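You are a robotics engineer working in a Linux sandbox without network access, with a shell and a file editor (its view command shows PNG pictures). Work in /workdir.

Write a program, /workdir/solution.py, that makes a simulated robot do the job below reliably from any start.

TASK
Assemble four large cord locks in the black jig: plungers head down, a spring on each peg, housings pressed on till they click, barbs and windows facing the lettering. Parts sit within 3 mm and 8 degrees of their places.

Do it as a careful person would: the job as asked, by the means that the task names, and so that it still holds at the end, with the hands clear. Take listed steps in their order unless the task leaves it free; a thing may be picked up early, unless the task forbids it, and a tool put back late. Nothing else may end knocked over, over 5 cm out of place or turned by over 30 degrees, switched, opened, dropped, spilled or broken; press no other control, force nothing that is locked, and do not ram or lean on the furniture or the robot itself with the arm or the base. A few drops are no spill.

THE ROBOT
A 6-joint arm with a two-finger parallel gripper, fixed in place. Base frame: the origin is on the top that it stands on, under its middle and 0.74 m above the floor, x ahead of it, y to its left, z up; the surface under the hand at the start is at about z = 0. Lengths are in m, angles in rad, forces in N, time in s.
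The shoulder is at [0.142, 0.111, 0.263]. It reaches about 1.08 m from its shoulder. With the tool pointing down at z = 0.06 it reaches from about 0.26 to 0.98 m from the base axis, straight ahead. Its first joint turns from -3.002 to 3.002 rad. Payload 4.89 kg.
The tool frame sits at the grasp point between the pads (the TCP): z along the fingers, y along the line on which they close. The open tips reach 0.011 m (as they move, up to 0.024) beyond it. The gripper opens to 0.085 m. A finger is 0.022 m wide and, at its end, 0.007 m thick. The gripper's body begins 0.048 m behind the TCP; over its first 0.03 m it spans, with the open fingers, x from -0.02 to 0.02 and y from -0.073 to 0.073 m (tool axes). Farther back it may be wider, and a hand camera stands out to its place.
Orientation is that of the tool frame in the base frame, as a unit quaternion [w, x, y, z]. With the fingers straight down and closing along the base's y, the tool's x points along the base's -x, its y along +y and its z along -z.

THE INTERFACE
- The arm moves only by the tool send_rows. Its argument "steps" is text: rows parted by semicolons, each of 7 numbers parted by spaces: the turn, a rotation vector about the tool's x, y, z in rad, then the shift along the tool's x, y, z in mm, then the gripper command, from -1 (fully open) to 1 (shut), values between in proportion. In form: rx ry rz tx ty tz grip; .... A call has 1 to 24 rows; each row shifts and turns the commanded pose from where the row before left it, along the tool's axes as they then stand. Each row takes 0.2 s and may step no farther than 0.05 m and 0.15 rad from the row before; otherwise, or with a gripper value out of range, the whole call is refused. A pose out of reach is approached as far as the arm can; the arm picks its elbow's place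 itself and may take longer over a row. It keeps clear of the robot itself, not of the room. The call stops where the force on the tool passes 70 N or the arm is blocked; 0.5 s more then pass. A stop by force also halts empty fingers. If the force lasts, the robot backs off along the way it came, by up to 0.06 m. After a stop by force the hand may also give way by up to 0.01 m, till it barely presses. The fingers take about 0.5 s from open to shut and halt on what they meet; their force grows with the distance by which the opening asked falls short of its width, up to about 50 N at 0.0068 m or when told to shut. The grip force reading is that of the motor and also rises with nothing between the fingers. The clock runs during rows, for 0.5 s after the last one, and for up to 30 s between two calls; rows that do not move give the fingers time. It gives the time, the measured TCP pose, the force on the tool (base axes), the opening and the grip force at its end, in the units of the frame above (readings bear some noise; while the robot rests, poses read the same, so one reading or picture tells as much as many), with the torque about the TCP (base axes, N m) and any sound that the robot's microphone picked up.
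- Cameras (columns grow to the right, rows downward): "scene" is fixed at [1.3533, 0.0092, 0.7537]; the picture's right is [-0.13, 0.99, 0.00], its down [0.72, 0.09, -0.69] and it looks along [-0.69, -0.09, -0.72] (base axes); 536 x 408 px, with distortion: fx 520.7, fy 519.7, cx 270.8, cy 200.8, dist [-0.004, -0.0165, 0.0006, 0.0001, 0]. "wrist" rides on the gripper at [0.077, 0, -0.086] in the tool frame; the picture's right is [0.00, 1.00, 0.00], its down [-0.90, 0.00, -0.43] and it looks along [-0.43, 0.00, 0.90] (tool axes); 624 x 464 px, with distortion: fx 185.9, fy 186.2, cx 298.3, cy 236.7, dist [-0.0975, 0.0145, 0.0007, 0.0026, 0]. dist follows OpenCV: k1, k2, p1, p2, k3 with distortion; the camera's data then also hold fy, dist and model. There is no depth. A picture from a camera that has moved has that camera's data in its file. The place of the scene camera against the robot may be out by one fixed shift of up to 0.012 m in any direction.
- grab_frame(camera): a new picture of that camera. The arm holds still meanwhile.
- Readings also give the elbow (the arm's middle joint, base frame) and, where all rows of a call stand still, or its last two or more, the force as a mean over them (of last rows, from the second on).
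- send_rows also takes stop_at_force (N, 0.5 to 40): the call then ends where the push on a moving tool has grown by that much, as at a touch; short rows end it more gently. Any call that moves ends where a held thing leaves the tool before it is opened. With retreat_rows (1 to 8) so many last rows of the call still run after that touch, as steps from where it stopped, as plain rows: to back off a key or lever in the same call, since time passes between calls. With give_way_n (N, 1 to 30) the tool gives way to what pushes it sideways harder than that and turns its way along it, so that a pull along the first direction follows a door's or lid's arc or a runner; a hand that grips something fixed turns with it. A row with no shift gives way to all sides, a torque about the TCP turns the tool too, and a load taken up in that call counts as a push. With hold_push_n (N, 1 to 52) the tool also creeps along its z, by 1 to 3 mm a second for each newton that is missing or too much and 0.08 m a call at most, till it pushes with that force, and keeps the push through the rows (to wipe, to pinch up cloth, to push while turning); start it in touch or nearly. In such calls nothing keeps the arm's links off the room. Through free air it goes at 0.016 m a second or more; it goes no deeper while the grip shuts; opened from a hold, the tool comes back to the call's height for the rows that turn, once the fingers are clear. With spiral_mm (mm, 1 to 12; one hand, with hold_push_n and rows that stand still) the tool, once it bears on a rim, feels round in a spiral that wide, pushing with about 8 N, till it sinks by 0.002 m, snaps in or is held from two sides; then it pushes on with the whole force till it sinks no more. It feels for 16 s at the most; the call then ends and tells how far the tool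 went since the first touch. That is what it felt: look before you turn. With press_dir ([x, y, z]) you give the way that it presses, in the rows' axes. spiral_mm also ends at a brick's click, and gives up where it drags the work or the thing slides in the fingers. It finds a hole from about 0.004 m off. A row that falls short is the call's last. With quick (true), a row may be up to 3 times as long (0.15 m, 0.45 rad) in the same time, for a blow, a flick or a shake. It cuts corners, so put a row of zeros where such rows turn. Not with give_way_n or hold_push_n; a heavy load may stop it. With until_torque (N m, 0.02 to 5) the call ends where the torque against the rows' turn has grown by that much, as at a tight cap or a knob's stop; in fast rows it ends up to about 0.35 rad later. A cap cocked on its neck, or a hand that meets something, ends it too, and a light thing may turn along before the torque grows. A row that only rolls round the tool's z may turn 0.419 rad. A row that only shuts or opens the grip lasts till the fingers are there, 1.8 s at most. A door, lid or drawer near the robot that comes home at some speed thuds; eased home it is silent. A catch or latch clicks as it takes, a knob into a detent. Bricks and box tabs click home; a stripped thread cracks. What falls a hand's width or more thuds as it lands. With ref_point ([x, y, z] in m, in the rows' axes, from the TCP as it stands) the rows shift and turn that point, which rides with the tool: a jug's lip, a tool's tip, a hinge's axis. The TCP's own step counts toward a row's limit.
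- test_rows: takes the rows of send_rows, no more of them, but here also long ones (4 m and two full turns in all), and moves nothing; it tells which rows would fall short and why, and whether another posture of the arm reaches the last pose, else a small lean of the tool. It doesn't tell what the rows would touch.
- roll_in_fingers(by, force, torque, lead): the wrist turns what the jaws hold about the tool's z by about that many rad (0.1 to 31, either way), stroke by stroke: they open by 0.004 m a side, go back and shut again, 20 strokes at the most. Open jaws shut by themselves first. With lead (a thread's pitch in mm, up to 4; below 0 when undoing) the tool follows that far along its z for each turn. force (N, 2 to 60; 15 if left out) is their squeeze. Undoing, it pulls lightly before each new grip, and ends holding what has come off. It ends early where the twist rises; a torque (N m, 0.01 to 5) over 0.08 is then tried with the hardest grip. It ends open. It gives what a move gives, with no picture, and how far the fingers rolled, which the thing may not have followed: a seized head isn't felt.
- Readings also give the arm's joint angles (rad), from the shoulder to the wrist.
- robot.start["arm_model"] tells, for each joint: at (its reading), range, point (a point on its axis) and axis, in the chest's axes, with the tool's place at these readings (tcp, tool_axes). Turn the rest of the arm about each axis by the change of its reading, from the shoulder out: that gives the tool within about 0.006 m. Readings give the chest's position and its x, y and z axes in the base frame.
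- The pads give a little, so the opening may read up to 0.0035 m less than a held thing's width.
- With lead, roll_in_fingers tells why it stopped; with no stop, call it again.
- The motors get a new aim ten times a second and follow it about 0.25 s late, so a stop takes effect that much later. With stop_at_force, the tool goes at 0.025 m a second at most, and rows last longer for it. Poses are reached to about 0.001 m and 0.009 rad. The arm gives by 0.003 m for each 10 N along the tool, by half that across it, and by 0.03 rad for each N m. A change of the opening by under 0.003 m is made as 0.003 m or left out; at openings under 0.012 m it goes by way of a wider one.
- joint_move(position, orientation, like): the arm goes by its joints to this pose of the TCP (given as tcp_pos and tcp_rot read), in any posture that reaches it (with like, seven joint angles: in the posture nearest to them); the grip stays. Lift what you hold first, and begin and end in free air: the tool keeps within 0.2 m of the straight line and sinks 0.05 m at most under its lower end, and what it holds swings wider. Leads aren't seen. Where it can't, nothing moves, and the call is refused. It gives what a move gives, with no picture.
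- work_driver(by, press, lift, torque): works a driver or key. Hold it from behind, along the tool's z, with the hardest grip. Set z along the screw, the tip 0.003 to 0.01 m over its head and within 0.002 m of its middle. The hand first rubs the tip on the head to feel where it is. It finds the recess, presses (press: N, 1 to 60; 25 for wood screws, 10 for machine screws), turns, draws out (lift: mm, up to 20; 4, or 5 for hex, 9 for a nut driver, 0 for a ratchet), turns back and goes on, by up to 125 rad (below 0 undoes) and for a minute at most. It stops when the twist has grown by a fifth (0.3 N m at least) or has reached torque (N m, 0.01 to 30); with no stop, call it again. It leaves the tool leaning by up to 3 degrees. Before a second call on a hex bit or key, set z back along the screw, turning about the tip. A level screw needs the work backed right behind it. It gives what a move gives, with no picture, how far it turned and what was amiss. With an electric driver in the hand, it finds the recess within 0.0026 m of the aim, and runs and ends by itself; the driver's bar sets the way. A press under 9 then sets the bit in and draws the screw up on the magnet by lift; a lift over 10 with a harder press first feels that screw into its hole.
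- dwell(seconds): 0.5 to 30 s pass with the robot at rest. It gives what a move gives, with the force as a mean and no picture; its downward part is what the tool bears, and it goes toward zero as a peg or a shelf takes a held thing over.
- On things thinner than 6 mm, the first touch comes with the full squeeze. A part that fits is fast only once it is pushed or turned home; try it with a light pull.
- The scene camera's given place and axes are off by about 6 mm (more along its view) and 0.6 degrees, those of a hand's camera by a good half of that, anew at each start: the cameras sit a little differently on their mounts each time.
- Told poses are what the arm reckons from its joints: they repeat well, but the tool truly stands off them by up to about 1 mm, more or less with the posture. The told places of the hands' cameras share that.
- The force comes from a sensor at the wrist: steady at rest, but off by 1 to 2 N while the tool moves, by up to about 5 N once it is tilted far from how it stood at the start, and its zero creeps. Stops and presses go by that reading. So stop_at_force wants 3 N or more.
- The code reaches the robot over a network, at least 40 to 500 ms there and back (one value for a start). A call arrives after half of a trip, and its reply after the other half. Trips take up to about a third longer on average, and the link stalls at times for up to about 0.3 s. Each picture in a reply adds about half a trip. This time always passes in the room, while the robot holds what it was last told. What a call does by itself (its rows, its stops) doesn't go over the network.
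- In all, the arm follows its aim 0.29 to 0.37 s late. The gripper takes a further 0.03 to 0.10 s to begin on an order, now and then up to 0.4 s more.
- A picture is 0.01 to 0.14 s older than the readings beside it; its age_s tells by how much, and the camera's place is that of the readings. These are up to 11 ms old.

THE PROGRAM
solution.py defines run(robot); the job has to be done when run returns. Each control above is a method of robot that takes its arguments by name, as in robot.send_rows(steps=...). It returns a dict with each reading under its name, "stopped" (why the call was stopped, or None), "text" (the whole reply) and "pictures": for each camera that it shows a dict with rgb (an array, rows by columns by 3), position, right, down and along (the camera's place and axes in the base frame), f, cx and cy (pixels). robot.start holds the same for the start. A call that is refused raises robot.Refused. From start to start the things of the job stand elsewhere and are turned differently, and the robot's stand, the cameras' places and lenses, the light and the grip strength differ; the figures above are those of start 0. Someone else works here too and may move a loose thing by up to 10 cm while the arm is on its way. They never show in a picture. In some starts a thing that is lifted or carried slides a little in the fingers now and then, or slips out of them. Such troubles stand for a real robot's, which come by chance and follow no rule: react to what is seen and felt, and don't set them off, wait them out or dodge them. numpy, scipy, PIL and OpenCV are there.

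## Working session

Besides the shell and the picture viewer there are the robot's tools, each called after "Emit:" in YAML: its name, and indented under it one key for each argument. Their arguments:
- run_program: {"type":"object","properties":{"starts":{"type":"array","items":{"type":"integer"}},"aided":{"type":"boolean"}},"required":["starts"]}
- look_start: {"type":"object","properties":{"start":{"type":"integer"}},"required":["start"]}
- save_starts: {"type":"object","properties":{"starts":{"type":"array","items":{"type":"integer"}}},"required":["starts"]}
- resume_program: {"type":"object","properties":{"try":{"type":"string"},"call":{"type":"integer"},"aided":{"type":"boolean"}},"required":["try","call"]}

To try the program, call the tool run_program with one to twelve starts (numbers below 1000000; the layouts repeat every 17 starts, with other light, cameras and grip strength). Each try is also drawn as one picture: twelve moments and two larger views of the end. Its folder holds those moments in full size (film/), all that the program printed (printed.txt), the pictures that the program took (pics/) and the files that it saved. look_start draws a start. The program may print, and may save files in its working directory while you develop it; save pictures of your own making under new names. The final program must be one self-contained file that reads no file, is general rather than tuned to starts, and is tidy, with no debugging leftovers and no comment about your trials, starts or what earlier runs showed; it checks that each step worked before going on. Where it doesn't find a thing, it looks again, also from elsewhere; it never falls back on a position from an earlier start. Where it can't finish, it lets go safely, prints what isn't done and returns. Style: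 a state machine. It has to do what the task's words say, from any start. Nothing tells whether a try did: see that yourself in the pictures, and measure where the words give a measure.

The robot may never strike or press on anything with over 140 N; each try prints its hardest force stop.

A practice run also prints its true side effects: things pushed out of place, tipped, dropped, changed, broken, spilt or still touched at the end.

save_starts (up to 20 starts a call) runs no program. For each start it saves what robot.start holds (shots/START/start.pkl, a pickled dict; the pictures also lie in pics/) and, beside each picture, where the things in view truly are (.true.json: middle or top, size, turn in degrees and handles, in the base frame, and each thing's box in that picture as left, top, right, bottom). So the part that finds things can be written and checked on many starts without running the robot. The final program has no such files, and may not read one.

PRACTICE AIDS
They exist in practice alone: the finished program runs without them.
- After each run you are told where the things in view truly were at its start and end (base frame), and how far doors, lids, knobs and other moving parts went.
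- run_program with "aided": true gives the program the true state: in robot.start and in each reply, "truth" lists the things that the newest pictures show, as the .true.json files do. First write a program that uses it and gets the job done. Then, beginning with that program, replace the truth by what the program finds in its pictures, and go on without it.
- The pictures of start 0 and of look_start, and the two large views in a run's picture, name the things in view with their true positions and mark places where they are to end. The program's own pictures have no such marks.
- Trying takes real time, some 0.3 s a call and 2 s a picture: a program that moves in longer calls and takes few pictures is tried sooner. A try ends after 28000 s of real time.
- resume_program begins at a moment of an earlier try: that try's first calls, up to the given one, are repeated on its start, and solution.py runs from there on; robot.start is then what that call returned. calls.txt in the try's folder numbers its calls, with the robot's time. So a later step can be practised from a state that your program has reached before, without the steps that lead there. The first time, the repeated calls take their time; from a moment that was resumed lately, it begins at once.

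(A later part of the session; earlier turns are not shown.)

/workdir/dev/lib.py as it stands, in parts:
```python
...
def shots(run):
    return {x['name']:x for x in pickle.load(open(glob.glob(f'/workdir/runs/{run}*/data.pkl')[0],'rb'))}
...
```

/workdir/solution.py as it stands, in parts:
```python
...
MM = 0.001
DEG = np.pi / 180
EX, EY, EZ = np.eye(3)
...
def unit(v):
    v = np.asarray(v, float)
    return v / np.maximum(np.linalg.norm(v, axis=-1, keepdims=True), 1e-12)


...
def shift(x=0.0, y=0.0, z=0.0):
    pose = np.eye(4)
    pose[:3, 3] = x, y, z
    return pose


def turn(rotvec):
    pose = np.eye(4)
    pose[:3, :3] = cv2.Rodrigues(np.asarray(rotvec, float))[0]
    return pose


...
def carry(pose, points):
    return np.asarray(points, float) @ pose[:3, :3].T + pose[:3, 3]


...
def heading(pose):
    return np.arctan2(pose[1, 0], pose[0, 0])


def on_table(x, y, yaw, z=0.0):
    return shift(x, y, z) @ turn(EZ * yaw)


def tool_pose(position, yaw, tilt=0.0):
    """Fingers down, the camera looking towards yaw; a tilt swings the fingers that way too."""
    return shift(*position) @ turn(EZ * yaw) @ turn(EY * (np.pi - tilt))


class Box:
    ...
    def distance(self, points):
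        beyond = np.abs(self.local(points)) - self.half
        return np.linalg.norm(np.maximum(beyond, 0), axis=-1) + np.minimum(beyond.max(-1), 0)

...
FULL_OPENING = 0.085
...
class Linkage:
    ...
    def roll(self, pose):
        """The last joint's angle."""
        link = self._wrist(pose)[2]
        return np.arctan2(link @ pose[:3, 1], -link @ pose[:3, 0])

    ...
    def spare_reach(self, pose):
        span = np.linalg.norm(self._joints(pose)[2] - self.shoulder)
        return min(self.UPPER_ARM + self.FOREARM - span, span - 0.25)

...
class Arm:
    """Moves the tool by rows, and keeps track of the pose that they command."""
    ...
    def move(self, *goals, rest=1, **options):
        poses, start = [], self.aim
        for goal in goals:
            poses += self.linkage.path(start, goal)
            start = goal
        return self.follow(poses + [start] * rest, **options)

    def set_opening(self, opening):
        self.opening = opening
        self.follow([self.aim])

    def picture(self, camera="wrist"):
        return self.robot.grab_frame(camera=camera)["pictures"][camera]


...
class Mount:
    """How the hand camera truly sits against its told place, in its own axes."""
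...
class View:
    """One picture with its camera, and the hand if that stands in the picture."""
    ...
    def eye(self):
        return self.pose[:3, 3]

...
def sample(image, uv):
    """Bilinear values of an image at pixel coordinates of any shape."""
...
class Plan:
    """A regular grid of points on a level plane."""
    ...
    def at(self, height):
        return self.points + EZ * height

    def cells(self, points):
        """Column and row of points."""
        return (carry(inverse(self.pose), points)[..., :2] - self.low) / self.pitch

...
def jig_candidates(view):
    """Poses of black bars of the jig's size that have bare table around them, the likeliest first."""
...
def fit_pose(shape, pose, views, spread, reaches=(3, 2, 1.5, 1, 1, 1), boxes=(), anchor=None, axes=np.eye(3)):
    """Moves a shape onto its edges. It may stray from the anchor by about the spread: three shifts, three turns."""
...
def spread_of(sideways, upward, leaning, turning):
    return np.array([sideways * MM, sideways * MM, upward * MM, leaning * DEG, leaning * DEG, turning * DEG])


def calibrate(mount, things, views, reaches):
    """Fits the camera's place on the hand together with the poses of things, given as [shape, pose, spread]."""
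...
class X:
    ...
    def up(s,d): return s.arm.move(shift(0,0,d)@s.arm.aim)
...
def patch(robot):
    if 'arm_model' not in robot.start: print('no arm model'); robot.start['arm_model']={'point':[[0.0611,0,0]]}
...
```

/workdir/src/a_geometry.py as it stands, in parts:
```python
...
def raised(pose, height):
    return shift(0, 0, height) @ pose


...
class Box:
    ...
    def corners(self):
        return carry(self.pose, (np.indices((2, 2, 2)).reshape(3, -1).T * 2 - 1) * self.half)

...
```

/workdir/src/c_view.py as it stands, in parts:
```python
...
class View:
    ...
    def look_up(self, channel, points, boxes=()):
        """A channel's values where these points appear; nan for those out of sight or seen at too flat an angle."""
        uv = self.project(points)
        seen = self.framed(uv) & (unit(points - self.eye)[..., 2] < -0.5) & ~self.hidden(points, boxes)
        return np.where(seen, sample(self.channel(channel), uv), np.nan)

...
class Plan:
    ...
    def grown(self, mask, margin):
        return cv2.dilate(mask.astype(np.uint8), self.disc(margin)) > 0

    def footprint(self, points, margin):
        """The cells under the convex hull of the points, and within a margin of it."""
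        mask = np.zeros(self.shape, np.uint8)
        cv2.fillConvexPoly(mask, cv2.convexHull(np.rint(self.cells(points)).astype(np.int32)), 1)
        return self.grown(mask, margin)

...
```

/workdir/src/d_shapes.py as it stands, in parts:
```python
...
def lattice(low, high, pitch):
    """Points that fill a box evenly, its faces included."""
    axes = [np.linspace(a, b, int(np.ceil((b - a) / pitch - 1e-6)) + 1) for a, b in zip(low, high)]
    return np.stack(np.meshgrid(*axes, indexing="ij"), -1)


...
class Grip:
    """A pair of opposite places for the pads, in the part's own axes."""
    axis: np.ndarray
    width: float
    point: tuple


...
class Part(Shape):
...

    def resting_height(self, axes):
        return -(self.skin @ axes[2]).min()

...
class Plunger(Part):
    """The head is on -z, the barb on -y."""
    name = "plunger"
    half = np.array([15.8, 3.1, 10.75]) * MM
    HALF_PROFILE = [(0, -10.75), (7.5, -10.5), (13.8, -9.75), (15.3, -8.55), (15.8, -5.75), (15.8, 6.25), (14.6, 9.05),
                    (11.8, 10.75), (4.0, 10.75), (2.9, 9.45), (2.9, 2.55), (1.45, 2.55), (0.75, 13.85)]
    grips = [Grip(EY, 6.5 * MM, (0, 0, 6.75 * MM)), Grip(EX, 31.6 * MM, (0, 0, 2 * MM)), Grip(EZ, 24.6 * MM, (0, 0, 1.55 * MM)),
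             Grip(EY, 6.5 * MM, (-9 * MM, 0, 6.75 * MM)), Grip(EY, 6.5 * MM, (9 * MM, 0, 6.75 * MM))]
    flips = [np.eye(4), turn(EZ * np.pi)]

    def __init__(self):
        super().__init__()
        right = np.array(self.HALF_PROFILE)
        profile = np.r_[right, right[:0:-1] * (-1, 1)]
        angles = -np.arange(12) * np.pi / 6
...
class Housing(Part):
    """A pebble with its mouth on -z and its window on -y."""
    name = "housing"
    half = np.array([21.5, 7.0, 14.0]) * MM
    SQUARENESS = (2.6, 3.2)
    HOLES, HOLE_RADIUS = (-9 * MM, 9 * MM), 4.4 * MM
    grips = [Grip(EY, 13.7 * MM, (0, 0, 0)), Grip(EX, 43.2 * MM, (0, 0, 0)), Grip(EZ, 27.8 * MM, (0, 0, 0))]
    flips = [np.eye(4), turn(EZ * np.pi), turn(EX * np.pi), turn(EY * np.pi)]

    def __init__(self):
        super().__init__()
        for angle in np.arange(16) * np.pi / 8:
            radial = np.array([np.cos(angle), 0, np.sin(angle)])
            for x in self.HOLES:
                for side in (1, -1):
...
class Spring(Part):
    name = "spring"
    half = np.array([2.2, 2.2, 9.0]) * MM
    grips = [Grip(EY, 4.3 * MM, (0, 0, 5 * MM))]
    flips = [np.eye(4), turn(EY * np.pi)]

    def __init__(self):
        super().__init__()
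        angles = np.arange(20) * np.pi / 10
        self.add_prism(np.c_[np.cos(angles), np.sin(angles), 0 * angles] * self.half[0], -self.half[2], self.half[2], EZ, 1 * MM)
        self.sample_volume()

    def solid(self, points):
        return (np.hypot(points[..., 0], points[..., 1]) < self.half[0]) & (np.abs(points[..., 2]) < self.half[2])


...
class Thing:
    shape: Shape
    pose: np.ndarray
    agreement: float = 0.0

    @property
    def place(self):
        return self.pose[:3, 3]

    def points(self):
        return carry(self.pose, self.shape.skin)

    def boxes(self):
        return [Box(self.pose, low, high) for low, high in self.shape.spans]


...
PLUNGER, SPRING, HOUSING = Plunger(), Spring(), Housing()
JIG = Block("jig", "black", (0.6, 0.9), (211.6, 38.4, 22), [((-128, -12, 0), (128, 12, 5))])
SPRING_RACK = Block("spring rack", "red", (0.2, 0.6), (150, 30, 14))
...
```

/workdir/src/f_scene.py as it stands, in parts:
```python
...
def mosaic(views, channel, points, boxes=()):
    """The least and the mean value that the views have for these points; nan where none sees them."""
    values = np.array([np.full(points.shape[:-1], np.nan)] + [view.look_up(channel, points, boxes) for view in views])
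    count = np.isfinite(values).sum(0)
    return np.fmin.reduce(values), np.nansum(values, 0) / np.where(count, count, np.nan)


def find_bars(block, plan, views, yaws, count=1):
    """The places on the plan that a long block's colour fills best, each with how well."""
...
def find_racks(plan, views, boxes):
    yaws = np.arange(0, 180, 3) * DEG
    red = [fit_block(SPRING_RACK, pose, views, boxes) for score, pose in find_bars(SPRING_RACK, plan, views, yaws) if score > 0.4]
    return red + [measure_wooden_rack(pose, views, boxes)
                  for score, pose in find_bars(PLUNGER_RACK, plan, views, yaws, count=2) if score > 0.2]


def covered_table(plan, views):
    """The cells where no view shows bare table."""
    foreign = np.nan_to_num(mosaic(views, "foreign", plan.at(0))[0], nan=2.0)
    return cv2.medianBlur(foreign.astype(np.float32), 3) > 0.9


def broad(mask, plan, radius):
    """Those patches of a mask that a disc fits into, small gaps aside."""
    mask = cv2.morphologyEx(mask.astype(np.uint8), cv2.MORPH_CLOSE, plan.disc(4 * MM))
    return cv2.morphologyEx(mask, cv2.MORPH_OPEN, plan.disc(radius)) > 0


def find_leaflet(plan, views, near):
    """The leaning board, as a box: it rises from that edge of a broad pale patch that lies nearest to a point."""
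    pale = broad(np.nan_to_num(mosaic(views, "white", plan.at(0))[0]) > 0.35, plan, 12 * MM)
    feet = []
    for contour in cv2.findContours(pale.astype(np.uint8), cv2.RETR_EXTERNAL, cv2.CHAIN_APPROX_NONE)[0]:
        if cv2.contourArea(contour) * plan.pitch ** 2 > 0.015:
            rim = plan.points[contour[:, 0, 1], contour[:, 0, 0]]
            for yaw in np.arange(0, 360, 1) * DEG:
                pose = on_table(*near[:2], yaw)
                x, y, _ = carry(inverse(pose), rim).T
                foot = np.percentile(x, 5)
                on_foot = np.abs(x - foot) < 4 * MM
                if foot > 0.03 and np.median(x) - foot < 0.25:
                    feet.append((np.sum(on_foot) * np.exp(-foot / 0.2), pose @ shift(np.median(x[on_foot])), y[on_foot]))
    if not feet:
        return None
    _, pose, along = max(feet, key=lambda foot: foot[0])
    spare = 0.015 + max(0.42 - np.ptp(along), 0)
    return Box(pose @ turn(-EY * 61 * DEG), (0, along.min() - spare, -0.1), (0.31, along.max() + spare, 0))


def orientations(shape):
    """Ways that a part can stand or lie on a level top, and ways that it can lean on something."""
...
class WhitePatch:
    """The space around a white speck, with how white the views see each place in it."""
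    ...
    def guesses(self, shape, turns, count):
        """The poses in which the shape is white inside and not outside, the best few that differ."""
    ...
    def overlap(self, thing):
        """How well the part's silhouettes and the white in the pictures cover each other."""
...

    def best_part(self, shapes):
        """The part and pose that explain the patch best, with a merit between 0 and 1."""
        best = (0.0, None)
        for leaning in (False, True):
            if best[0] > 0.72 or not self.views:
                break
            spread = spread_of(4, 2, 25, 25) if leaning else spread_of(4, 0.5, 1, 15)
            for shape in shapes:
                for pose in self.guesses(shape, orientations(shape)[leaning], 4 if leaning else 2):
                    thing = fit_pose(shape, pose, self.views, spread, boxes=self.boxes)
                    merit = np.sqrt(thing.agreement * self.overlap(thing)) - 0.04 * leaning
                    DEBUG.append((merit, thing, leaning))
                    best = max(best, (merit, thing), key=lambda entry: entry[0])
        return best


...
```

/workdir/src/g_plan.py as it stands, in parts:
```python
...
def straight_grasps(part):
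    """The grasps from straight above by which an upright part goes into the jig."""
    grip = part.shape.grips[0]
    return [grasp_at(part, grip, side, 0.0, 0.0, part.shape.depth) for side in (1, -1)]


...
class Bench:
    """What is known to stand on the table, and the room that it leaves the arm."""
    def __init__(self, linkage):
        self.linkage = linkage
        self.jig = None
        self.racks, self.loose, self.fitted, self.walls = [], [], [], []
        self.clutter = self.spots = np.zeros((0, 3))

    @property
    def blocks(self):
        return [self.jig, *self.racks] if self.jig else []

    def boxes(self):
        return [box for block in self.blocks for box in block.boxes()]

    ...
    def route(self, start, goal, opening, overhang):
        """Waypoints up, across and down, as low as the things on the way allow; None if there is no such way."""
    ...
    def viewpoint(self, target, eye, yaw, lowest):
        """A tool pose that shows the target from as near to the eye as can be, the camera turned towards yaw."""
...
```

View /tmp/m.png

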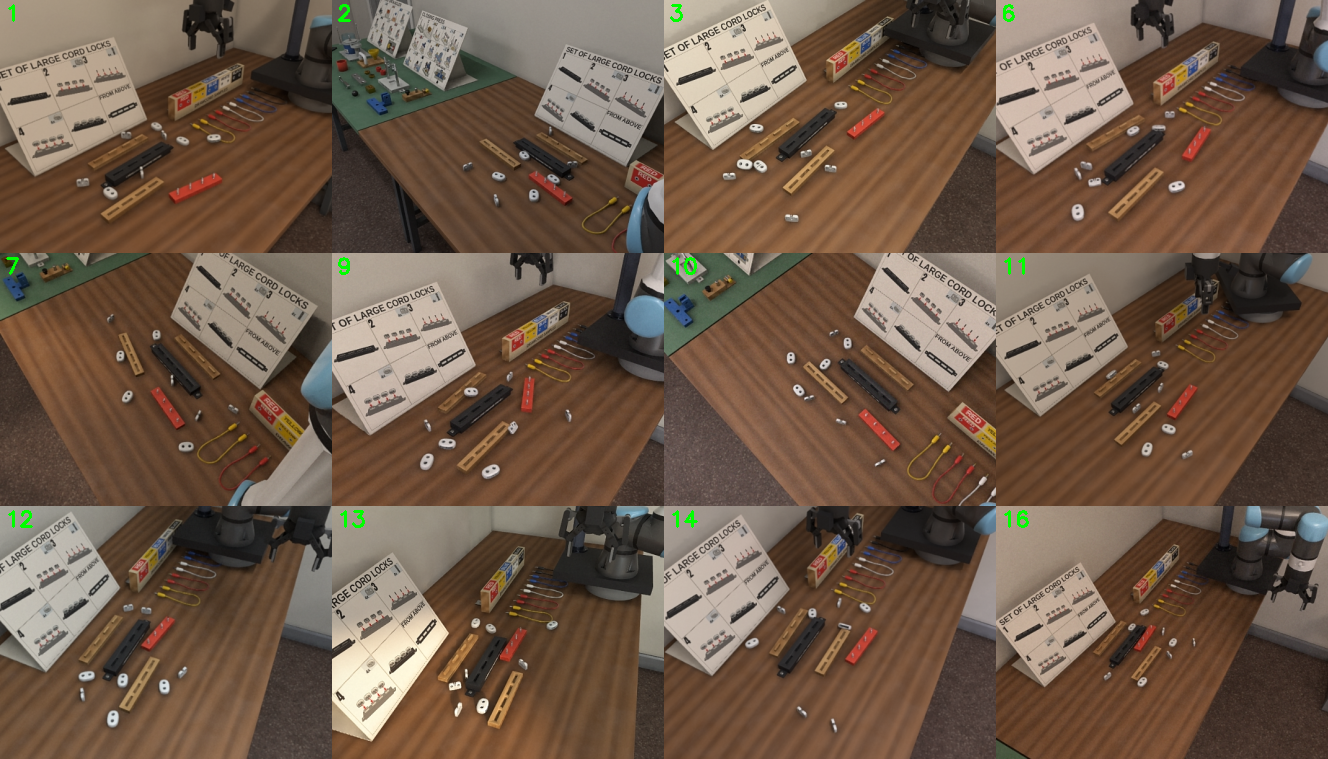

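```bash
cd /workdir; python - <<'E'
s=open('src/d_shapes.py').read()
s=s.replace('''    """A pair of opposite places for the pads, in the part's own axes."""
    axis: np.ndarray
    width: float
    point: tuple
''','''    """Two opposite places for the pads, in the part's own axes, and how deep and near to a pad's edge they may lie."""
    axis: np.ndarray
    width: float
    point: np.ndarray
    depths: np.ndarray
    margin: float
    cost: float = 0.0


def grip(axis, width, point, depths, margin, cost=0.0):
    return Grip(axis, width * MM, np.array(point) * MM, np.array(depths) * MM, margin * MM, cost)
''')
s=s.replace('''    def resting_height(self, axes):''','''    def upright(self):
        return [shift(0, 0, self.half[2])]

    def flat(self):
        return [shift(0, 0, self.half[1]) @ turn(EX * side * np.pi / 2) for side in (1, -1)]

    def resting_height(self, axes):''')
a=s.index('    grips = [Grip(EY, 6.5');b=s.index('    flips',a)
s=s[:a]+'''    grips = [grip(EY, 6.5, (0, 0, 6.75), [3.5], 2.5),
             *(grip(EY, 6.5, (x, 0, 6.75), [3.5], 3, cost=0.4) for x in (-9, 9)),
             *(grip(EX, 31.6, (0, 0, z), [2, 3, 4.5], 1.75, cost=0.6) for z in (2, 4.5))]
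'''+s[b:]
a=s.index('    grips = [Grip(EY, 13.7');b=s.index('    flips',a)
s=s[:a]+'''    grips = [grip(EY, 13.7, (0, 0, 0), [6, 4], 4), grip(EX, 43.2, (0, 0, 0), [3, 3.5, 4.5, 6], 2.9),
             grip(EZ, 27.8, (0, 0, 0), [3, 4.5, 6], 2.9, cost=0.3)]
'''+s[b:]
s=s.replace("grips = [Grip(EY, 4.3 * MM, (0, 0, 5 * MM))]","grips = [grip(EY, 4.3, (0, 0, 5), [4, 2, 1.2], 1.1), grip(EY, 4.3, (0, 0, 7), [2, 1.2, 0.6], 0.6, cost=0.3)]")
s=s.replace('''    agreement: float = 0.0

    @property''','''    agreement: float = 0.0
    merit: float = 0.0

    @property''')
open('src/d_shapes.py','w').write(s)
s=open('src/g_plan.py').read()
s=s.replace("part.shape.depth)","grip.depths[0])")
open('src/g_plan.py','w').write(s)

s=open('src/f_scene.py').read()
s=s.replace('''    """The leaning board, as a box: it rises from that edge of a broad pale patch that lies nearest to a point."""''',
'''    """Boxes for the leaning board and the wall behind it; its foot is the edge of a broad pale patch near a point."""''')
s=s.replace('''    if not feet:
        return None
''','''    if not feet:
        return []
''')
s=s.replace('''    return Box(pose @ turn(-EY * 61 * DEG), (0, along.min() - spare, -0.1), (0.31, along.max() + spare, 0))
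''','''    return [Box(pose @ turn(-EY * 61 * DEG), (0, along.min() - spare, -0.1), (0.31, along.max() + spare, 0)),
            Box(pose, (0.19, -2, -1), (1, 2, 2))]


def find_clutter(plan, views, blocks, walls):
    """Points that fill the space of unknown things, the cells that are bare, and the cells that bulky things take."""
    covered = covered_table(plan, views)
    unknown = covered & ~np.any([plan.footprint(block.points(), 5 * MM) for block in blocks], 0)
    bulky = broad(unknown, plan, 24 * MM)
    tall = bulky.copy()
    for wall in walls:
        tall &= ~plan.footprint(wall.corners(), 12 * MM)
    rim = tall & plan.grown(~tall, 4 * MM)
    sparse = np.zeros(plan.shape, bool)
    sparse[::4, ::4] = True
    points = [plan.at(0.012)[unknown & ~plan.grown(bulky, 6 * MM)], plan.at(0.085)[tall & sparse]]
    points += [plan.at(height)[rim][::2] for height in np.arange(0.013, 0.086, 0.012)]
    return np.concatenate(points), ~covered, bulky


def lettering_contrast(jig, views):
    """How much more writing the jig's -y side bears than its +y side."""
    texture = []
    for side in (-1, 1):
        face = carry(jig.pose, lattice((-0.06, side * JIG.size[1] / 2, 0.005), (0.06, side * JIG.size[1] / 2, 0.018), 0.7 * MM))
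        facing = [view for view in views if side * unit(view.eye - jig.place) @ jig.pose[:3, 1] > 0.4]
        light = [view.look_up("light", face)[:, 0] for view in facing]
        texture.append(max([np.nanmedian(np.nanstd(patch, 0)) for patch in light if np.isfinite(patch).mean() > 0.8], default=0.0))
    return texture[0] - texture[1]
''')
a=s.index('    def best_part(self')
s=s[:a]+'''    def best_part(self, shapes, leaning):
        """The part and pose that explain the patch best, with a merit between 0 and 1."""
        spread = spread_of(4, 2, 25, 25) if leaning else spread_of(4, 0.5, 1, 15)
        things = [fit_pose(shape, pose, self.views, spread, boxes=self.boxes) for shape in shapes
                  for pose in self.guesses(shape, orientations(shape)[leaning], 6 if leaning else 2)]
        for thing in things:
            thing.merit = np.sqrt(thing.agreement * self.overlap(thing)) - 0.04 * leaning
        return max(things, key=lambda thing: thing.merit)


def find_parts(plan, views, bench, thorough):
    """The white parts that lie loose on the plan. A thorough search also tries leaning poses."""
    boxes, floor = bench.boxes(), np.zeros(plan.shape)
    for block in bench.blocks:
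        floor[block.boxes()[0].distance(plan.at(1 * MM)) < 0] = block.shape.size[2]
    white = np.zeros(plan.shape, np.float32)
    for height in np.array([3, 7, 13, 20]) * MM:
        level = np.nan_to_num(mosaic(views, "speck", plan.at(floor[..., None] + height), boxes)[0])
        white = np.maximum(white, level * (bench.bulk_distance(plan.points) > height + 5 * MM))
    for thing in bench.fitted:
        white[plan.footprint(thing.points(), 6 * MM)] = 0
    white = cv2.GaussianBlur(white, (0, 0), 3.5 * MM / plan.pitch)
    found = []
    for _ in range(24):
        cell = np.unravel_index(white.argmax(), white.shape)
        if white[cell] < 0.2:
            break
        patches = [WhitePatch(plan.points[cell] + EZ * (ground + 0.012), ground, views, boxes, found + bench.fitted)
                   for ground in {0.0, floor[cell]}]
        white[np.linalg.norm(plan.points - plan.points[cell], axis=-1) < 14 * MM] = 0
        things = [patch.best_part((PLUNGER, HOUSING), False) for patch in patches if patch.views]
        if thorough and all(thing.merit < 0.8 for thing in things):
            things += [patch.best_part((PLUNGER, HOUSING), True) for patch in patches if patch.views]
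        thing = max(things, key=lambda thing: thing.merit, default=None)
        if thing and thing.merit > 0.35:
            found.append(thing)
            white[plan.footprint(thing.points(), 9 * MM)] = 0
    return found


'''
open('src/f_scene.py','w').write(s)
s=open('src/g_plan.py').read()
s=s.replace('''        self.clutter = self.spots = np.zeros((0, 3))
''','''        self.clutter = self.spots = np.zeros((0, 3))
        self.bulk_map = None

    def bulk_distance(self, points):
        """How far these points lie from the nearest bulky thing."""
        plan, distances = self.bulk_map
        return sample(distances, plan.cells(points))
''')
open('src/g_plan.py','w').write(s)
E
cat > src/h_look.py <<'E'
# ---------------------------------------------------------------- going about and looking

class Setback(Exception):
    """A step did not work as planned."""


class Scout:
    """Takes the hand across the table and keeps the bench up to date with what its camera shows."""

    def __init__(self, robot):
        self.arm = Arm(robot)
        self.bench = Bench(self.arm.linkage)
        self.mount = Mount()
        self.area = np.eye(4)
        self.lowest = 0.13

    def travel(self, goal, overhang=0.0):
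        arm, opening = self.arm, max(self.arm.opening, round(self.arm.width, 3))
        stops = self.bench.route(arm.aim, goal, opening, overhang)
        if stops is None:
            middle = tool_pose(carry(self.area, (-0.08, 0, 0.2)), heading(self.area))
            legs = [self.bench.route(*leg, opening, overhang) for leg in ((arm.aim, middle), (middle, goal))]
            if any(leg is None for leg in legs):
                raise Setback("no free way")
            stops = legs[0] + legs[1]
        if not arm.move(*stops, rest=2):
            raise Setback("stopped on the way")

    def snap(self):
        return View(self.arm.picture(), self.mount, self.arm.width)

    def look(self, target, sight, yaw):
        """A list with the view of the target from the end of the sight vector; empty if the camera cannot get there."""
        tool = self.bench.viewpoint(target, target + sight, yaw, self.lowest)
        if tool is None:
            return []
        if self.arm.opening != FULL_OPENING:
            self.arm.set_opening(FULL_OPENING)
        self.travel(tool)
        return [self.snap()]

    def look_in_area(self, target, sight, yaw):
        return self.look(carry(self.area, target), self.area[:3, :3] @ sight, heading(self.area) + yaw * DEG)

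    def handy_yaw(self, pose):
        """That direction along a thing in which the wrist is least wound up."""
        yaws = heading(pose), heading(pose) + np.pi
        return min(yaws, key=lambda yaw: abs(self.arm.linkage.roll(tool_pose(pose[:3, 3], yaw))))

    def spot_jig(self, guess):
        """Looks down on a guess from high up. True if the jig is there; the leaflet is then known as well."""
        self.area = on_table(*guess[:2, 3], self.handy_yaw(guess))
        self.lowest = 0.29
        views = [view for x in (-0.16, -0.02) for view in self.look_in_area((x + 0.1, 0, 0), (-0.1, 0, 0.40), 0)]
        yaws = heading(self.area) + np.arange(-12, 13, 2) * DEG
        score, pose = find_bars(JIG, Plan(self.area, (-0.2, -0.1), (0.2, 0.1), 2 * MM), views, yaws)[0]
        if score < 0.5:
            return False
        self.area = pose
        self.bench.jig = Thing(JIG, pose)
        self.bench.walls = find_leaflet(Plan(pose, (-0.5, -0.4), (0.5, 0.4), 3 * MM), views, pose[:3, 3])
        return True

    def overview(self, wide):
        """Views that cover the table around the jig."""
        self.lowest, views = 0.125, []
        stations = (-0.38, -0.2, 0.0, 0.2, 0.38) if wide else (-0.29, -0.1, 0.09, 0.28)
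        rows = (-0.27, -0.08, 0.08, 0.27) if wide else (-0.17, 0.0, 0.17)
        for index, x in enumerate(stations):
            for y in rows[::(-1) ** index]:
                if all(wall.distance(carry(self.area, (0, y, 0))) > 0.05 and wall.distance(carry(self.area, (0, y, 0.24))) > 0.13
                       for wall in self.bench.walls):
                    views += self.look_in_area((x, y, 0), (0, 0, 0.235), 0 if x < 0.15 else 150)
        return views

    def map_table(self, views):
        bench, plan = self.bench, Plan(self.area, (-0.48, -0.39), (0.48, 0.39), 3 * MM)
        bench.racks = find_racks(plan, views, bench.jig.boxes())
        bench.clutter, bare, bulky = find_clutter(plan, views, bench.blocks, bench.walls)
        bench.bulk_map = plan, (ndimage.distance_transform_edt(~bulky) * plan.pitch).astype(np.float32)
        bench.loose = []
        self.note_parts(find_parts(plan, views, bench, thorough=False) + bench.fitted)
        spots = plan.points[::7, ::7][~plan.grown(~bare, 0.035)[::7, ::7]]
        bench.spots = spots[[bench.linkage.spare_reach(tool_pose(spot + EZ * 0.1, 0)) > 0.05 and bench.bulk_distance(spot) > 0.08
                             for spot in spots]]
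        self.lowest = 0.034

    def note_parts(self, parts):
        """Adds parts to the bench; what was taken for clutter at their places is explained by them."""
        bench = self.bench
        for part in parts:
            apart = cKDTree(part.points()[:, :2]).query(bench.clutter[:, :2], distance_upper_bound=0.02)[0] > 9 * MM
            bench.clutter = bench.clutter[apart | (bench.clutter[:, 2] > 0.0125)]
        bench.loose += [part for part in parts if part not in bench.fitted]

    def calibrate_on(self, views, reaches):
        """Fits the camera's place, together with the jig and the parts that rest level on the table."""
        bench = self.bench
        parts = [part for part in bench.loose if part.merit > 0.62 and part.place[2] < 0.016]
        rests = [min(part.shape.upright() + part.shape.flat(), key=lambda rest: np.linalg.norm(rest[2, :3] - part.pose[2, :3]))
                 for part in parts]
        things = [[JIG, on_table(*bench.jig.place[:2], heading(bench.jig.pose)), spread_of(10, 0.2, 0.05, 5)]]
        things += [[part.shape, on_table(*part.place[:2], heading(part.pose)) @ rest, spread_of(3, 0.2, 1, 5)]
                   for part, rest in zip(parts, rests)]
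        calibrate(self.mount, things, views, reaches)
        for thing, (_, pose, _) in zip([bench.jig, *parts], things):
            thing.pose = pose
        bench.jig.pose = on_table(*bench.jig.place[:2], heading(bench.jig.pose))

    def jig_views(self):
        """Close views of the jig from all around."""
        stances = [((0.06, 0, 0.02), (0.03, 0, 0.12), 150), ((0, 0, 0.02), (0, 0, 0.14), 90), ((0, 0, 0.012), (0, -0.09, 0.11), 90),
                   ((0.05, 0, 0.02), (-0.04, 0, 0.12), 0), ((-0.06, 0, 0.02), (-0.03, 0, 0.12), 0),
                   ((0, 0, 0.012), (0, 0.09, 0.11), -90), ((0, 0, 0.02), (0, 0, 0.14), -90)]
        return [view for stance in stances for view in self.look_in_area(*stance)]

    def views_around(self, pose, leans, distance=0.105):
        """Views of a place from directions that lean so many degrees along and across the thing there."""
        yaw = self.handy_yaw(pose)
        sights = [turn(EZ * yaw)[:3, :3] @ (np.tan(along * DEG), np.tan(across * DEG), 1) for along, across in leans]
        return [view for sight in sights for view in self.look(pose[:3, 3], sight * distance, yaw)]

    def rescan(self, centre, views):
        """Finds the parts around a place anew."""
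        bench = self.bench
        found = find_parts(Plan(on_table(*centre[:2], 0), (-0.075, -0.075), (0.075, 0.075), 2 * MM), views, bench, thorough=True)
        found = [part for part in found if np.linalg.norm((part.place - centre)[:2]) < 0.055]
        bench.loose = [part for part in bench.loose if np.linalg.norm((part.place - centre)[:2]) > 0.045
                       and all(np.linalg.norm(part.place - other.place) > 0.012 for other in found)]
        self.note_parts(found)
        return found


E
cat > dev/rec.py <<'E'


# ---- development recorder
import pickle, time
np.set_printoptions(precision=2,suppress=True,linewidth=170)
def show(p): return '[%s | %s]'%(' '.join('%.1f'%v for v in p[:3,3]/MM),' '.join('%.1f'%v for v in Rotation.from_matrix(p[:3,:3]).as_euler('ZYX',degrees=True)))
class Rec:
    def __init__(s,robot):
        s.r=robot; s.start=robot.start; s.Refused=robot.Refused; s.shots=[]; s.tag=''; s.last=robot.start; s.truth=robot.start.get('truth'); s.calls=0
    def send_rows(s,**k):
        s.last=s.r.send_rows(**k); s.calls+=1; return s.last
    def grab_frame(s,**k):
        r=s.r.grab_frame(**k); s.truth=r.get('truth'); s.calls+=1
        s.shots.append(dict(name=s.tag,pic=r['pictures'][k['camera']],truth=s.truth,call=s.calls,read={a:b for a,b in s.last.items() if a not in('truth','pictures','text')}))
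        return r
    def __getattr__(s,n): return getattr(s.r,n)
    def save(s,**extra): pickle.dump(dict(shots=s.shots,**extra),open('data.pkl','wb'))
E
cat > dev/c2.py <<'E'
def run(robot):
    R=Rec(robot); sc=Scout(R); b=sc.bench; arm=sc.arm; log=[]
    try:
        arm.move(raised(arm.aim,max(0,.31-arm.aim[2,3])))
        R.tag='high'; print(sc.spot_jig(jig_candidates(View(robot.start['pictures']['scene']))[0][1]),len(b.walls))
        R.tag='over'; V=sc.overview(False); sc.calibrate_on(V,(8,6,4,3,2,1.5)); t=time.process_time(); sc.map_table(V); print('map %.1f'%(time.process_time()-t),len(V),len(b.racks),np.array([p.merit for p in b.loose]))
        R.tag='jig'; C=sc.jig_views(); sc.calibrate_on(V+C,(3,2,1.5,1,1,1)); print('letter %.2f'%lettering_contrast(b.jig,C),show(b.jig.pose),show(sc.mount.offset))
        for i,p in enumerate([p for p in b.loose if p.merit>.4][:9]):
            R.tag='part%d'%i; log.append((p.shape.name,p.pose,p.merit))
            sc.views_around(p.pose,[(0,-42),(0,0),(0,42)]+([(-30,0),(25,0)] if p.shape is PLUNGER else []))
        for r in b.racks:
            if r.shape is SPRING_RACK:
                R.tag='springs'; sc.views_around(r.pose@shift(.019,0,.023),[(0,0),(-35,0),(35,0),(0,25)])
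    finally:
        R.save(mount=sc.mount.offset,jig=b.jig and b.jig.pose,area=sc.area,parts=log,walls=[(w.pose,w.half) for w in b.walls],start={k:v for k,v in robot.start.items() if k!='pictures'})
E
cat src/*.py dev/rec.py dev/c2.py > solution.py; python -c "import solution"
```

```text
(no output)
```

Emit:
run_program:
  starts: [3]
  aided: true

```text
start 3: the program crashed; ended at 34 s after 22 calls; force stops 0; side effects: none; picture: runs/018_start3/film.png
truly, at the start (base frame, m): large lock plunger middle [0.949, 0.012, 0.012], turned 123.0 degrees; large lock plunger middle [0.773, -0.005, 0.012], turned -64.0 degrees; large lock plunger middle [0.773, -0.093, 0.012], turned 145.0 degrees; large lock plunger middle [0.959, -0.204, 0.012], turned 132.0 degrees; large lock housing middle [0.906, -0.202, 0.012], turned 116.0 degrees; large lock housing middle [0.883, -0.166, 0.007], turned 84.0 degrees; large lock housing middle [0.541, -0.141, 0.007], turned 134.0 degrees; large lock housing middle [0.786, -0.284, 0.007], turned -64.0 degrees; spring rack middle [0.561, -0.028, 0.011], turned 174.0 degrees; yellow drawcord middle [0.415, -0.078, 0.003]; red drawcord middle [0.328, -0.078, 0.003]; yellow cord tip middle [0.435, -0.164, 0.006], turned 180.0 degrees; yellow cord tip middle [0.393, -0.164, 0.006], turned 180.0 degrees; red cord tip middle [0.349, -0.164, 0.006], turned 180.0 degrees; white drawcord middle [0.243, -0.078, 0.003]; red cord tip middle [0.307, -0.164, 0.006], turned 180.0 degrees
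truly, at the end (base frame, m): large lock plunger middle [0.949, 0.012, 0.012], turned 123.0 degrees; large lock plunger middle [0.773, -0.005, 0.012], turned -64.0 degrees; large lock plunger middle [0.773, -0.093, 0.012], turned 145.0 degrees; large lock plunger middle [0.959, -0.204, 0.012], turned 132.0 degrees; large lock housing middle [0.906, -0.202, 0.012], turned 116.0 degrees; large lock housing middle [0.883, -0.166, 0.007], turned 84.0 degrees; large lock housing middle [0.541, -0.141, 0.007], turned 134.0 degrees; large lock housing middle [0.786, -0.284, 0.007], turned -64.0 degrees; plunger rack middle [0.807, -0.05, 0.007], turned 180.0 degrees; housing rack middle [0.791, -0.215, 0.011], turned 176.0 degrees; leaflet middle [0.712, -0.419, 0.133], turned 180.0 degrees; spring rack middle [0.561, -0.028, 0.011], turned 174.0 degrees
True 2
Traceback (most recent call last):
  File "solution.py", line 1436, in run
    R.tag='over'; V=sc.overview(False); sc.calibrate_on(V,(8,6,4,3,2,1.5)); t=time.process_time(); sc.map_table(V); print('map %.1f'%(time.process_time()-t),len(V),len(b.racks),np.array([p.merit for p in b.loose]))
                                                                                                   ~~~~~~~~~~~~^^^
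  File "solution.py", line 1364, in map_table
    bench.spots = spots[[bench.linkage.spare_reach(tool_pose(spot + EZ * 0.1, 0)) > 0.05 and bench.bulk_distance(spot) > 0.08
                                                                                             ~~~~~~~~~~~~~~~~~~~^^^^^^
  File "solution.py", line 1148, in bulk_distance
    return sample(distances, plan.cells(points))
  File "solution.py", line 404, in sample
    return values.reshape(-1, *image.shape[2:])[:count].reshape(*uv.shape[:-1], *image.shape[2:])
           ~~~~~~~~~~~~~~~~~~~~~~~~~~~~~~~~~~~~~~~~~~~~~~~~~~~~^^^^^^^^^^^^^^^^^^^^^^^^^^^^^^^^^^
TypeError: reshape() takes exactly 1 argument (0 given)
```

```bash
cd /workdir; python - <<'E'
s=open('src/h_look.py').read()
s=s.replace('''        bench.spots = spots[[bench.linkage.spare_reach(tool_pose(spot + EZ * 0.1, 0)) > 0.05 and bench.bulk_distance(spot) > 0.08
                             for spot in spots]]
''','''        spots = spots[bench.bulk_distance(spots) > 0.08]
        bench.spots = spots[[bench.linkage.spare_reach(tool_pose(spot + EZ * 0.1, 0)) > 0.05 for spot in spots]]
''')
open('src/h_look.py','w').write(s)
s=open('src/c_view.py').read()
s=s.replace(".reshape(*uv.shape[:-1], *image.shape[2:])",".reshape(uv.shape[:-1] + image.shape[2:])")
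open('src/c_view.py','w').write(s)
E
cat src/*.py dev/rec.py dev/c2.py > solution.py; python -c "import solution"
```

```text
(no output)
```

Emit:
run_program:
  starts: [3,6,7,9,11,13]
  aided: true

```text
start 3: the program ran to its end; ended at 329 s after 119 calls; force stops 0; side effects: none; picture: runs/019_start3/film.png
truly, at the start (base frame, m): large lock plunger middle [0.949, 0.012, 0.012], turned 123.0 degrees; large lock plunger middle [0.773, -0.005, 0.012], turned -64.0 degrees; large lock plunger middle [0.773, -0.093, 0.012], turned 145.0 degrees; large lock plunger middle [0.959, -0.204, 0.012], turned 132.0 degrees; large lock housing middle [0.906, -0.202, 0.012], turned 116.0 degrees; large lock housing middle [0.883, -0.166, 0.007], turned 84.0 degrees; large lock housing middle [0.541, -0.141, 0.007], turned 134.0 degrees; large lock housing middle [0.786, -0.284, 0.007], turned -64.0 degrees; spring rack middle [0.561, -0.028, 0.011], turned 174.0 degrees; yellow drawcord middle [0.415, -0.078, 0.003]; red drawcord middle [0.328, -0.078, 0.003]; yellow cord tip middle [0.435, -0.164, 0.006], turned 180.0 degrees; yellow cord tip middle [0.393, -0.164, 0.006], turned 180.0 degrees; red cord tip middle [0.349, -0.164, 0.006], turned 180.0 degrees; white drawcord middle [0.243, -0.078, 0.003]; red cord tip middle [0.307, -0.164, 0.006], turned 180.0 degrees
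truly, at the end (base frame, m): large lock plunger middle [0.949, 0.012, 0.012], turned 123.0 degrees; large lock spring middle [0.618, -0.034, 0.023], turned 174.0 degrees; large lock plunger middle [0.773, -0.005, 0.012], turned -64.0 degrees; large lock spring middle [0.58, -0.03, 0.023], turned 174.0 degrees; large lock plunger middle [0.773, -0.093, 0.012], turned 145.0 degrees; large lock spring middle [0.542, -0.026, 0.023], turned 174.0 degrees; large lock plunger middle [0.959, -0.204, 0.012], turned 132.0 degrees; large lock spring middle [0.504, -0.021, 0.023], turned 174.0 degrees; large lock housing middle [0.906, -0.202, 0.012], turned 116.0 degrees; large lock housing middle [0.883, -0.166, 0.007], turned 84.0 degrees; large lock housing middle [0.541, -0.141, 0.007], turned 134.0 degrees; large lock housing middle [0.786, -0.284, 0.007], turned -64.0 degrees; spring rack middle [0.561, -0.028, 0.011], turned 174.0 degrees; plunger rack middle [0.807, -0.05, 0.007], turned 180.0 degrees; yellow drawcord middle [0.415, -0.078, 0.003]; yellow cord tip middle [0.435, -0.164, 0.006], turned 180.0 degrees
True 2
map 33.3 8 3 [0.43 0.77 0.7  0.44 0.54 0.82 0.52 0.44 0.74 0.66 0.59 0.7 ]
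letter -0.07 [703.9 -145.1 0.0 | -0.0 0.0 0.0] [2.8 1.0 -2.3 | -0.4 -0.0 0.4]

start 6: the program ran to its end; ended at 315 s after 119 calls; force stops 0; side effects: none; picture: runs/019_start6/film.png
truly, at the start (base frame, m): large lock plunger middle [0.805, -0.371, 0.012], turned 71.0 degrees; large lock spring middle [0.562, -0.169, 0.023], turned -172.0 degrees; large lock plunger middle [0.77, -0.374, 0.012], turned -69.0 degrees; large lock spring middle [0.525, -0.174, 0.023], turned -172.0 degrees; large lock plunger middle [0.794, -0.318, 0.003], turned 140.0 degrees; large lock plunger middle [0.439, -0.325, 0.012], turned -52.0 degrees; large lock housing middle [0.518, -0.313, 0.01], turned -53.0 degrees; large lock housing middle [0.889, -0.278, 0.007], turned 55.0 degrees; large lock housing middle [0.683, -0.131, 0.007], turned -33.0 degrees; large lock housing middle [0.574, -0.371, 0.007], turned -8.0 degrees; yellow cord tip middle [0.385, -0.314, 0.006], turned 180.0 degrees; yellow cord tip middle [0.344, -0.314, 0.006], turned -180.0 degrees; red cord tip middle [0.299, -0.314, 0.006], turned 180.0 degrees; red cord tip middle [0.258, -0.314, 0.006], turned -180.0 degrees; housing rack middle [0.606, -0.411, 0.011], turned 171.0 degrees; yellow drawcord middle [0.365, -0.228, 0.003]
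truly, at the end (base frame, m): large lock plunger middle [0.805, -0.371, 0.012], turned 71.0 degrees; large lock spring middle [0.562, -0.169, 0.023], turned -172.0 degrees; large lock plunger middle [0.77, -0.374, 0.012], turned -69.0 degrees; large lock spring middle [0.525, -0.174, 0.023], turned -172.0 degrees; large lock plunger middle [0.794, -0.318, 0.003], turned 140.0 degrees; large lock plunger middle [0.439, -0.325, 0.012], turned -52.0 degrees; large lock housing middle [0.518, -0.313, 0.01], turned -53.0 degrees; large lock housing middle [0.889, -0.278, 0.007], turned 55.0 degrees; large lock housing middle [0.683, -0.131, 0.007], turned -33.0 degrees; large lock housing middle [0.574, -0.371, 0.007], turned -8.0 degrees; spring rack middle [0.506, -0.177, 0.011], turned -172.0 degrees; plunger rack middle [0.758, -0.2, 0.007], turned 180.0 degrees; housing rack middle [0.606, -0.411, 0.011], turned 171.0 degrees; yellow cord tip middle [0.385, -0.314, 0.006], turned 180.0 degrees; yellow cord tip middle [0.344, -0.314, 0.006], turned -180.0 degrees; red drawcord middle [0.278, -0.228, 0.003]
True 2
map 43.5 8 3 [0.83 0.71 0.81 0.78 0.53 0.7  0.64 0.8  0.35 0.57 0.7  0.46 0.37 0.38 0.37 0.43 0.4 ]
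letter -0.07 [654.1 -294.7 0.0 | -0.0 0.0 0.0] [-3.3 -2.3 4.6 | -0.1 -0.0 0.1]

start 7: the program ran to its end; ended at 304 s after 117 calls; force stops 0; side effects: none; picture: runs/019_start7/film.png
truly, at the start (base frame, m): large lock plunger middle [0.669, -0.109, 0.012], turned -33.0 degrees; large lock plunger middle [1.018, -0.088, 0.012], turned -72.0 degrees; large lock plunger middle [0.477, -0.197, 0.012], turned -163.0 degrees; large lock plunger middle [0.522, -0.097, 0.012], turned 118.0 degrees; large lock housing middle [0.703, 0.037, 0.007], turned -60.0 degrees; large lock housing middle [0.466, -0.01, 0.007], turned -123.0 degrees; large lock housing middle [0.851, -0.028, 0.007], turned -33.0 degrees; large lock housing middle [0.856, -0.179, 0.007], turned -33.0 degrees; red cord tip middle [0.349, -0.164, 0.006], turned 180.0 degrees; red cord tip middle [0.308, -0.164, 0.006], turned -180.0 degrees; yellow cord tip middle [0.394, -0.164, 0.006], turned -180.0 degrees; white cord tip middle [0.263, -0.164, 0.006], turned 180.0 degrees; yellow cord tip middle [0.435, -0.164, 0.006], turned 180.0 degrees; white cord tip middle [0.222, -0.164, 0.006], turned -180.0 degrees; leaflet middle [0.702, -0.389, 0.133], turned -174.0 degrees; blue cord tip middle [0.176, -0.164, 0.006], turned 180.0 degrees
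truly, at the end (base frame, m): large lock plunger middle [0.669, -0.109, 0.012], turned -33.0 degrees; large lock spring middle [0.657, -0.044, 0.023], turned 176.0 degrees; large lock plunger middle [1.018, -0.088, 0.012], turned -72.0 degrees; large lock spring middle [0.619, -0.042, 0.023], turned 176.0 degrees; large lock spring middle [0.581, -0.039, 0.023], turned 176.0 degrees; large lock housing middle [0.703, 0.037, 0.007], turned -60.0 degrees; large lock housing middle [0.851, -0.028, 0.007], turned -33.0 degrees; large lock housing middle [0.856, -0.179, 0.007], turned -33.0 degrees; spring rack middle [0.6, -0.04, 0.011], turned 176.0 degrees; plunger rack middle [0.84, -0.061, 0.007], turned 167.0 degrees; housing rack middle [0.703, -0.235, 0.011], turned 180.0 degrees; leaflet middle [0.702, -0.389, 0.133], turned -174.0 degrees; white drawcord middle [0.243, -0.078, 0.003]
True 2
map 36.4 8 3 [0.66 0.71 0.63 0.74 0.48 0.76 0.71 0.43 0.64 0.58 0.35 0.38 0.46]
letter -0.14 [702.0 -144.6 0.0 | 0.0 0.0 0.0] [-1.4 -1.2 2.4 | -0.3 -0.2 -0.2]

start 9: the program crashed; ended at 153 s after 51 calls; force stops 0; side effects: none; picture: runs/019_start9/film.png
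truly, at the start (base frame, m): large lock plunger middle [0.566, -0.177, 0.012], turned -170.0 degrees; large lock spring middle [0.467, -0.2, 0.023], turned -149.0 degrees; large lock plunger middle [0.433, -0.085, 0.012], turned -133.0 degrees; large lock spring middle [0.434, -0.22, 0.023], turned -149.0 degrees; large lock plunger middle [0.383, -0.326, 0.012], turned -168.0 degrees; large lock plunger middle [0.701, -0.359, 0.012], turned 70.0 degrees; large lock housing middle [0.782, -0.269, 0.007], turned -150.0 degrees; large lock housing middle [0.523, -0.366, 0.013], turned -26.0 degrees; large lock housing middle [0.712, -0.273, 0.007], turned -58.0 degrees; large lock housing middle [0.71, -0.132, 0.007], turned -19.0 degrees; red cord tip middle [0.199, -0.314, 0.006], turned 180.0 degrees; yellow cord tip middle [0.244, -0.314, 0.006], turned -180.0 degrees; red cord tip middle [0.158, -0.314, 0.006], turned -180.0 degrees; yellow cord tip middle [0.285, -0.314, 0.006], turned 180.0 degrees; white cord tip middle [0.113, -0.314, 0.006], turned 180.0 degrees; white cord tip middle [0.072, -0.314, 0.006], turned -180.0 degrees
truly, at the end (base frame, m): large lock plunger middle [0.566, -0.177, 0.012], turned -170.0 degrees; large lock spring middle [0.467, -0.2, 0.023], turned -149.0 degrees; large lock plunger middle [0.433, -0.085, 0.012], turned -133.0 degrees; large lock spring middle [0.434, -0.22, 0.023], turned -149.0 degrees; large lock plunger middle [0.383, -0.326, 0.012], turned -168.0 degrees; large lock spring middle [0.402, -0.239, 0.023], turned -149.0 degrees; large lock plunger middle [0.701, -0.359, 0.012], turned 70.0 degrees; large lock spring middle [0.369, -0.259, 0.023], turned -149.0 degrees; large lock housing middle [0.782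, -0.269, 0.007], turned -150.0 degrees; large lock housing middle [0.523, -0.366, 0.013], turned -26.0 degrees; large lock housing middle [0.712, -0.273, 0.007], turned -58.0 degrees; large lock housing middle [0.71, -0.132, 0.007], turned -19.0 degrees; white cord tip middle [0.113, -0.314, 0.006], turned 180.0 degrees; white cord tip middle [0.072, -0.314, 0.006], turned -180.0 degrees; red cord tip middle [0.158, -0.314, 0.006], turned -180.0 degrees; blue cord tip middle [0.026, -0.314, 0.006], turned 180.0 degrees
True 2
map 28.7 8 3 [0.38 0.44 0.38 0.35 0.63 0.4  0.6  0.39 0.48 0.64 0.37 0.48 0.37 0.35 0.46 0.6  0.74]
letter -0.09 [552.7 -294.1 0.0 | 0.0 0.0 0.0] [2.4 0.5 0.4 | -0.2 -0.1 -0.4]
Traceback (most recent call last):
  File "solution.py", line 1440, in run
    sc.views_around(p.pose,[(0,-42),(0,0),(0,42)]+([(-30,0),(25,0)] if p.shape is PLUNGER else []))
    ~~~~~~~~~~~~~~~^^^^^^^^^^^^^^^^^^^^^^^^^^^^^^^^^^^^^^^^^^^^^^^^^^^^^^^^^^^^^^^^^^^^^^^^^^^^^^^^
  File "solution.py", line 1401, in views_around
    return [view for sight in sights for view in self.look(pose[:3, 3], sight * distance, yaw)]
                                                 ~~~~~~~~~^^^^^^^^^^^^^^^^^^^^^^^^^^^^^^^^^^^^
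  File "solution.py", line 1319, in look
    self.travel(tool)
    ~~~~~~~~~~~^^^^^^
  File "solution.py", line 1307, in travel
    raise Setback("stopped on the way")
<run_path>.Setback: stopped on the way

start 11: the program ran to its end; ended at 277 s after 107 calls; force stops 0; side effects: none; picture: runs/019_start11/film.png
truly, at the start (base frame, m): large lock plunger middle [0.488, 0.436, 0.012], turned 60.0 degrees; large lock plunger middle [0.574, 0.515, 0.012], turned -136.0 degrees; large lock plunger middle [0.485, 0.26, 0.012], turned -171.0 degrees; large lock plunger middle [0.443, 0.7, 0.012], turned -160.0 degrees; large lock housing middle [0.554, 0.667, 0.007], turned -114.0 degrees; large lock housing middle [0.652, 0.352, 0.012], turned 46.0 degrees; large lock housing middle [0.467, 0.322, 0.007], turned -40.0 degrees; large lock housing middle [0.483, 0.605, 0.007], turned 148.0 degrees; yellow drawcord middle [0.313, 0.274, 0.003]; yellow cord tip middle [0.389, 0.227, 0.006], turned -135.0 degrees; yellow cord tip middle [0.359, 0.198, 0.006], turned -135.0 degrees; spring rack middle [0.423, 0.502, 0.011], turned -129.0 degrees; red drawcord middle [0.251, 0.212, 0.003]; red cord tip middle [0.328, 0.167, 0.006], turned -135.0 degrees; red cord tip middle [0.298, 0.137, 0.006], turned -135.0 degrees; white cord tip middle [0.267, 0.106, 0.006], turned -135.0 degrees
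truly, at the end (base frame, m): large lock plunger middle [0.488, 0.436, 0.012], turned 60.0 degrees; large lock spring middle [0.458, 0.547, 0.023], turned -129.0 degrees; large lock plunger middle [0.574, 0.515, 0.012], turned -136.0 degrees; large lock spring middle [0.435, 0.517, 0.023], turned -129.0 degrees; large lock plunger middle [0.485, 0.26, 0.012], turned -171.0 degrees; large lock spring middle [0.411, 0.488, 0.023], turned -129.0 degrees; large lock plunger middle [0.443, 0.7, 0.012], turned -160.0 degrees; large lock housing middle [0.554, 0.667, 0.007], turned -114.0 degrees; large lock housing middle [0.652, 0.352, 0.012], turned 46.0 degrees; large lock housing middle [0.467, 0.322, 0.007], turned -40.0 degrees; large lock housing middle [0.483, 0.605, 0.007], turned 148.0 degrees; spring rack middle [0.423, 0.502, 0.011], turned -129.0 degrees; plunger rack middle [0.571, 0.571, 0.007], turned -135.0 degrees; housing rack middle [0.627, 0.366, 0.011], turned -135.0 degrees; yellow drawcord middle [0.313, 0.274, 0.003]
True 2
map 28.8 8 3 [0.43 0.39 0.42 0.52 0.68 0.85 0.72 0.7  0.79 0.65 0.7  0.52]
letter -0.06 [564.1 430.9 0.0 | 45.1 0.0 0.0] [0.6 -4.2 0.1 | 0.0 0.1 -0.1]

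start 13: the program ran to its end; ended at 267 s after 121 calls; force stops 0; side effects: none; picture: runs/019_start13/film.png
truly, at the start (base frame, m): large lock plunger middle [0.788, -0.297, 0.012], turned 3.0 degrees; large lock plunger middle [0.721, -0.34, 0.012], turned -54.0 degrees; large lock spring middle [0.514, -0.252, 0.023], turned 177.0 degrees; large lock plunger middle [0.673, -0.329, 0.012], turned -153.0 degrees; large lock plunger middle [0.578, -0.196, 0.012], turned -122.0 degrees; large lock housing middle [0.445, -0.348, 0.007], turned 51.0 degrees; large lock housing middle [0.754, -0.247, 0.007], turned 9.0 degrees; large lock housing middle [0.433, -0.408, 0.007], turned -171.0 degrees; large lock housing middle [0.356, -0.163, 0.007], turned -26.0 degrees; spring rack middle [0.495, -0.251, 0.011], turned 177.0 degrees; plunger rack middle [0.708, -0.2, 0.007], turned 180.0 degrees; yellow drawcord middle [0.315, -0.228, 0.003]
truly, at the end (base frame, m): large lock plunger middle [0.788, -0.297, 0.012], turned 3.0 degrees; large lock spring middle [0.552, -0.254, 0.023], turned 177.0 degrees; large lock plunger middle [0.721, -0.34, 0.012], turned -54.0 degrees; large lock spring middle [0.514, -0.252, 0.023], turned 177.0 degrees; large lock plunger middle [0.673, -0.329, 0.012], turned -153.0 degrees; large lock spring middle [0.476, -0.25, 0.023], turned 177.0 degrees; large lock plunger middle [0.578, -0.196, 0.012], turned -122.0 degrees; large lock housing middle [0.428, -0.294, 0.007], turned 48.0 degrees; large lock housing middle [0.754, -0.247, 0.007], turned 9.0 degrees; large lock housing middle [0.433, -0.408, 0.007], turned -171.0 degrees; large lock housing middle [0.356, -0.163, 0.007], turned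 -26.0 degrees; spring rack middle [0.495, -0.251, 0.011], turned 177.0 degrees; plunger rack middle [0.708, -0.2, 0.007], turned 180.0 degrees; housing rack middle [0.603, -0.385, 0.011], turned 180.0 degrees; yellow cord tip middle [0.335, -0.314, 0.006], turned 180.0 degrees; yellow drawcord middle [0.315, -0.228, 0.003]
True 2
map 45.6 8 3 [0.82 0.82 0.83 0.64 0.46 0.74 0.41 0.55 0.42 0.59 0.35 0.41]
letter -0.20 [602.9 -293.8 0.0 | 0.1 0.0 0.0] [5.2 -0.2 4.6 | 0.0 0.1 -0.1]
```

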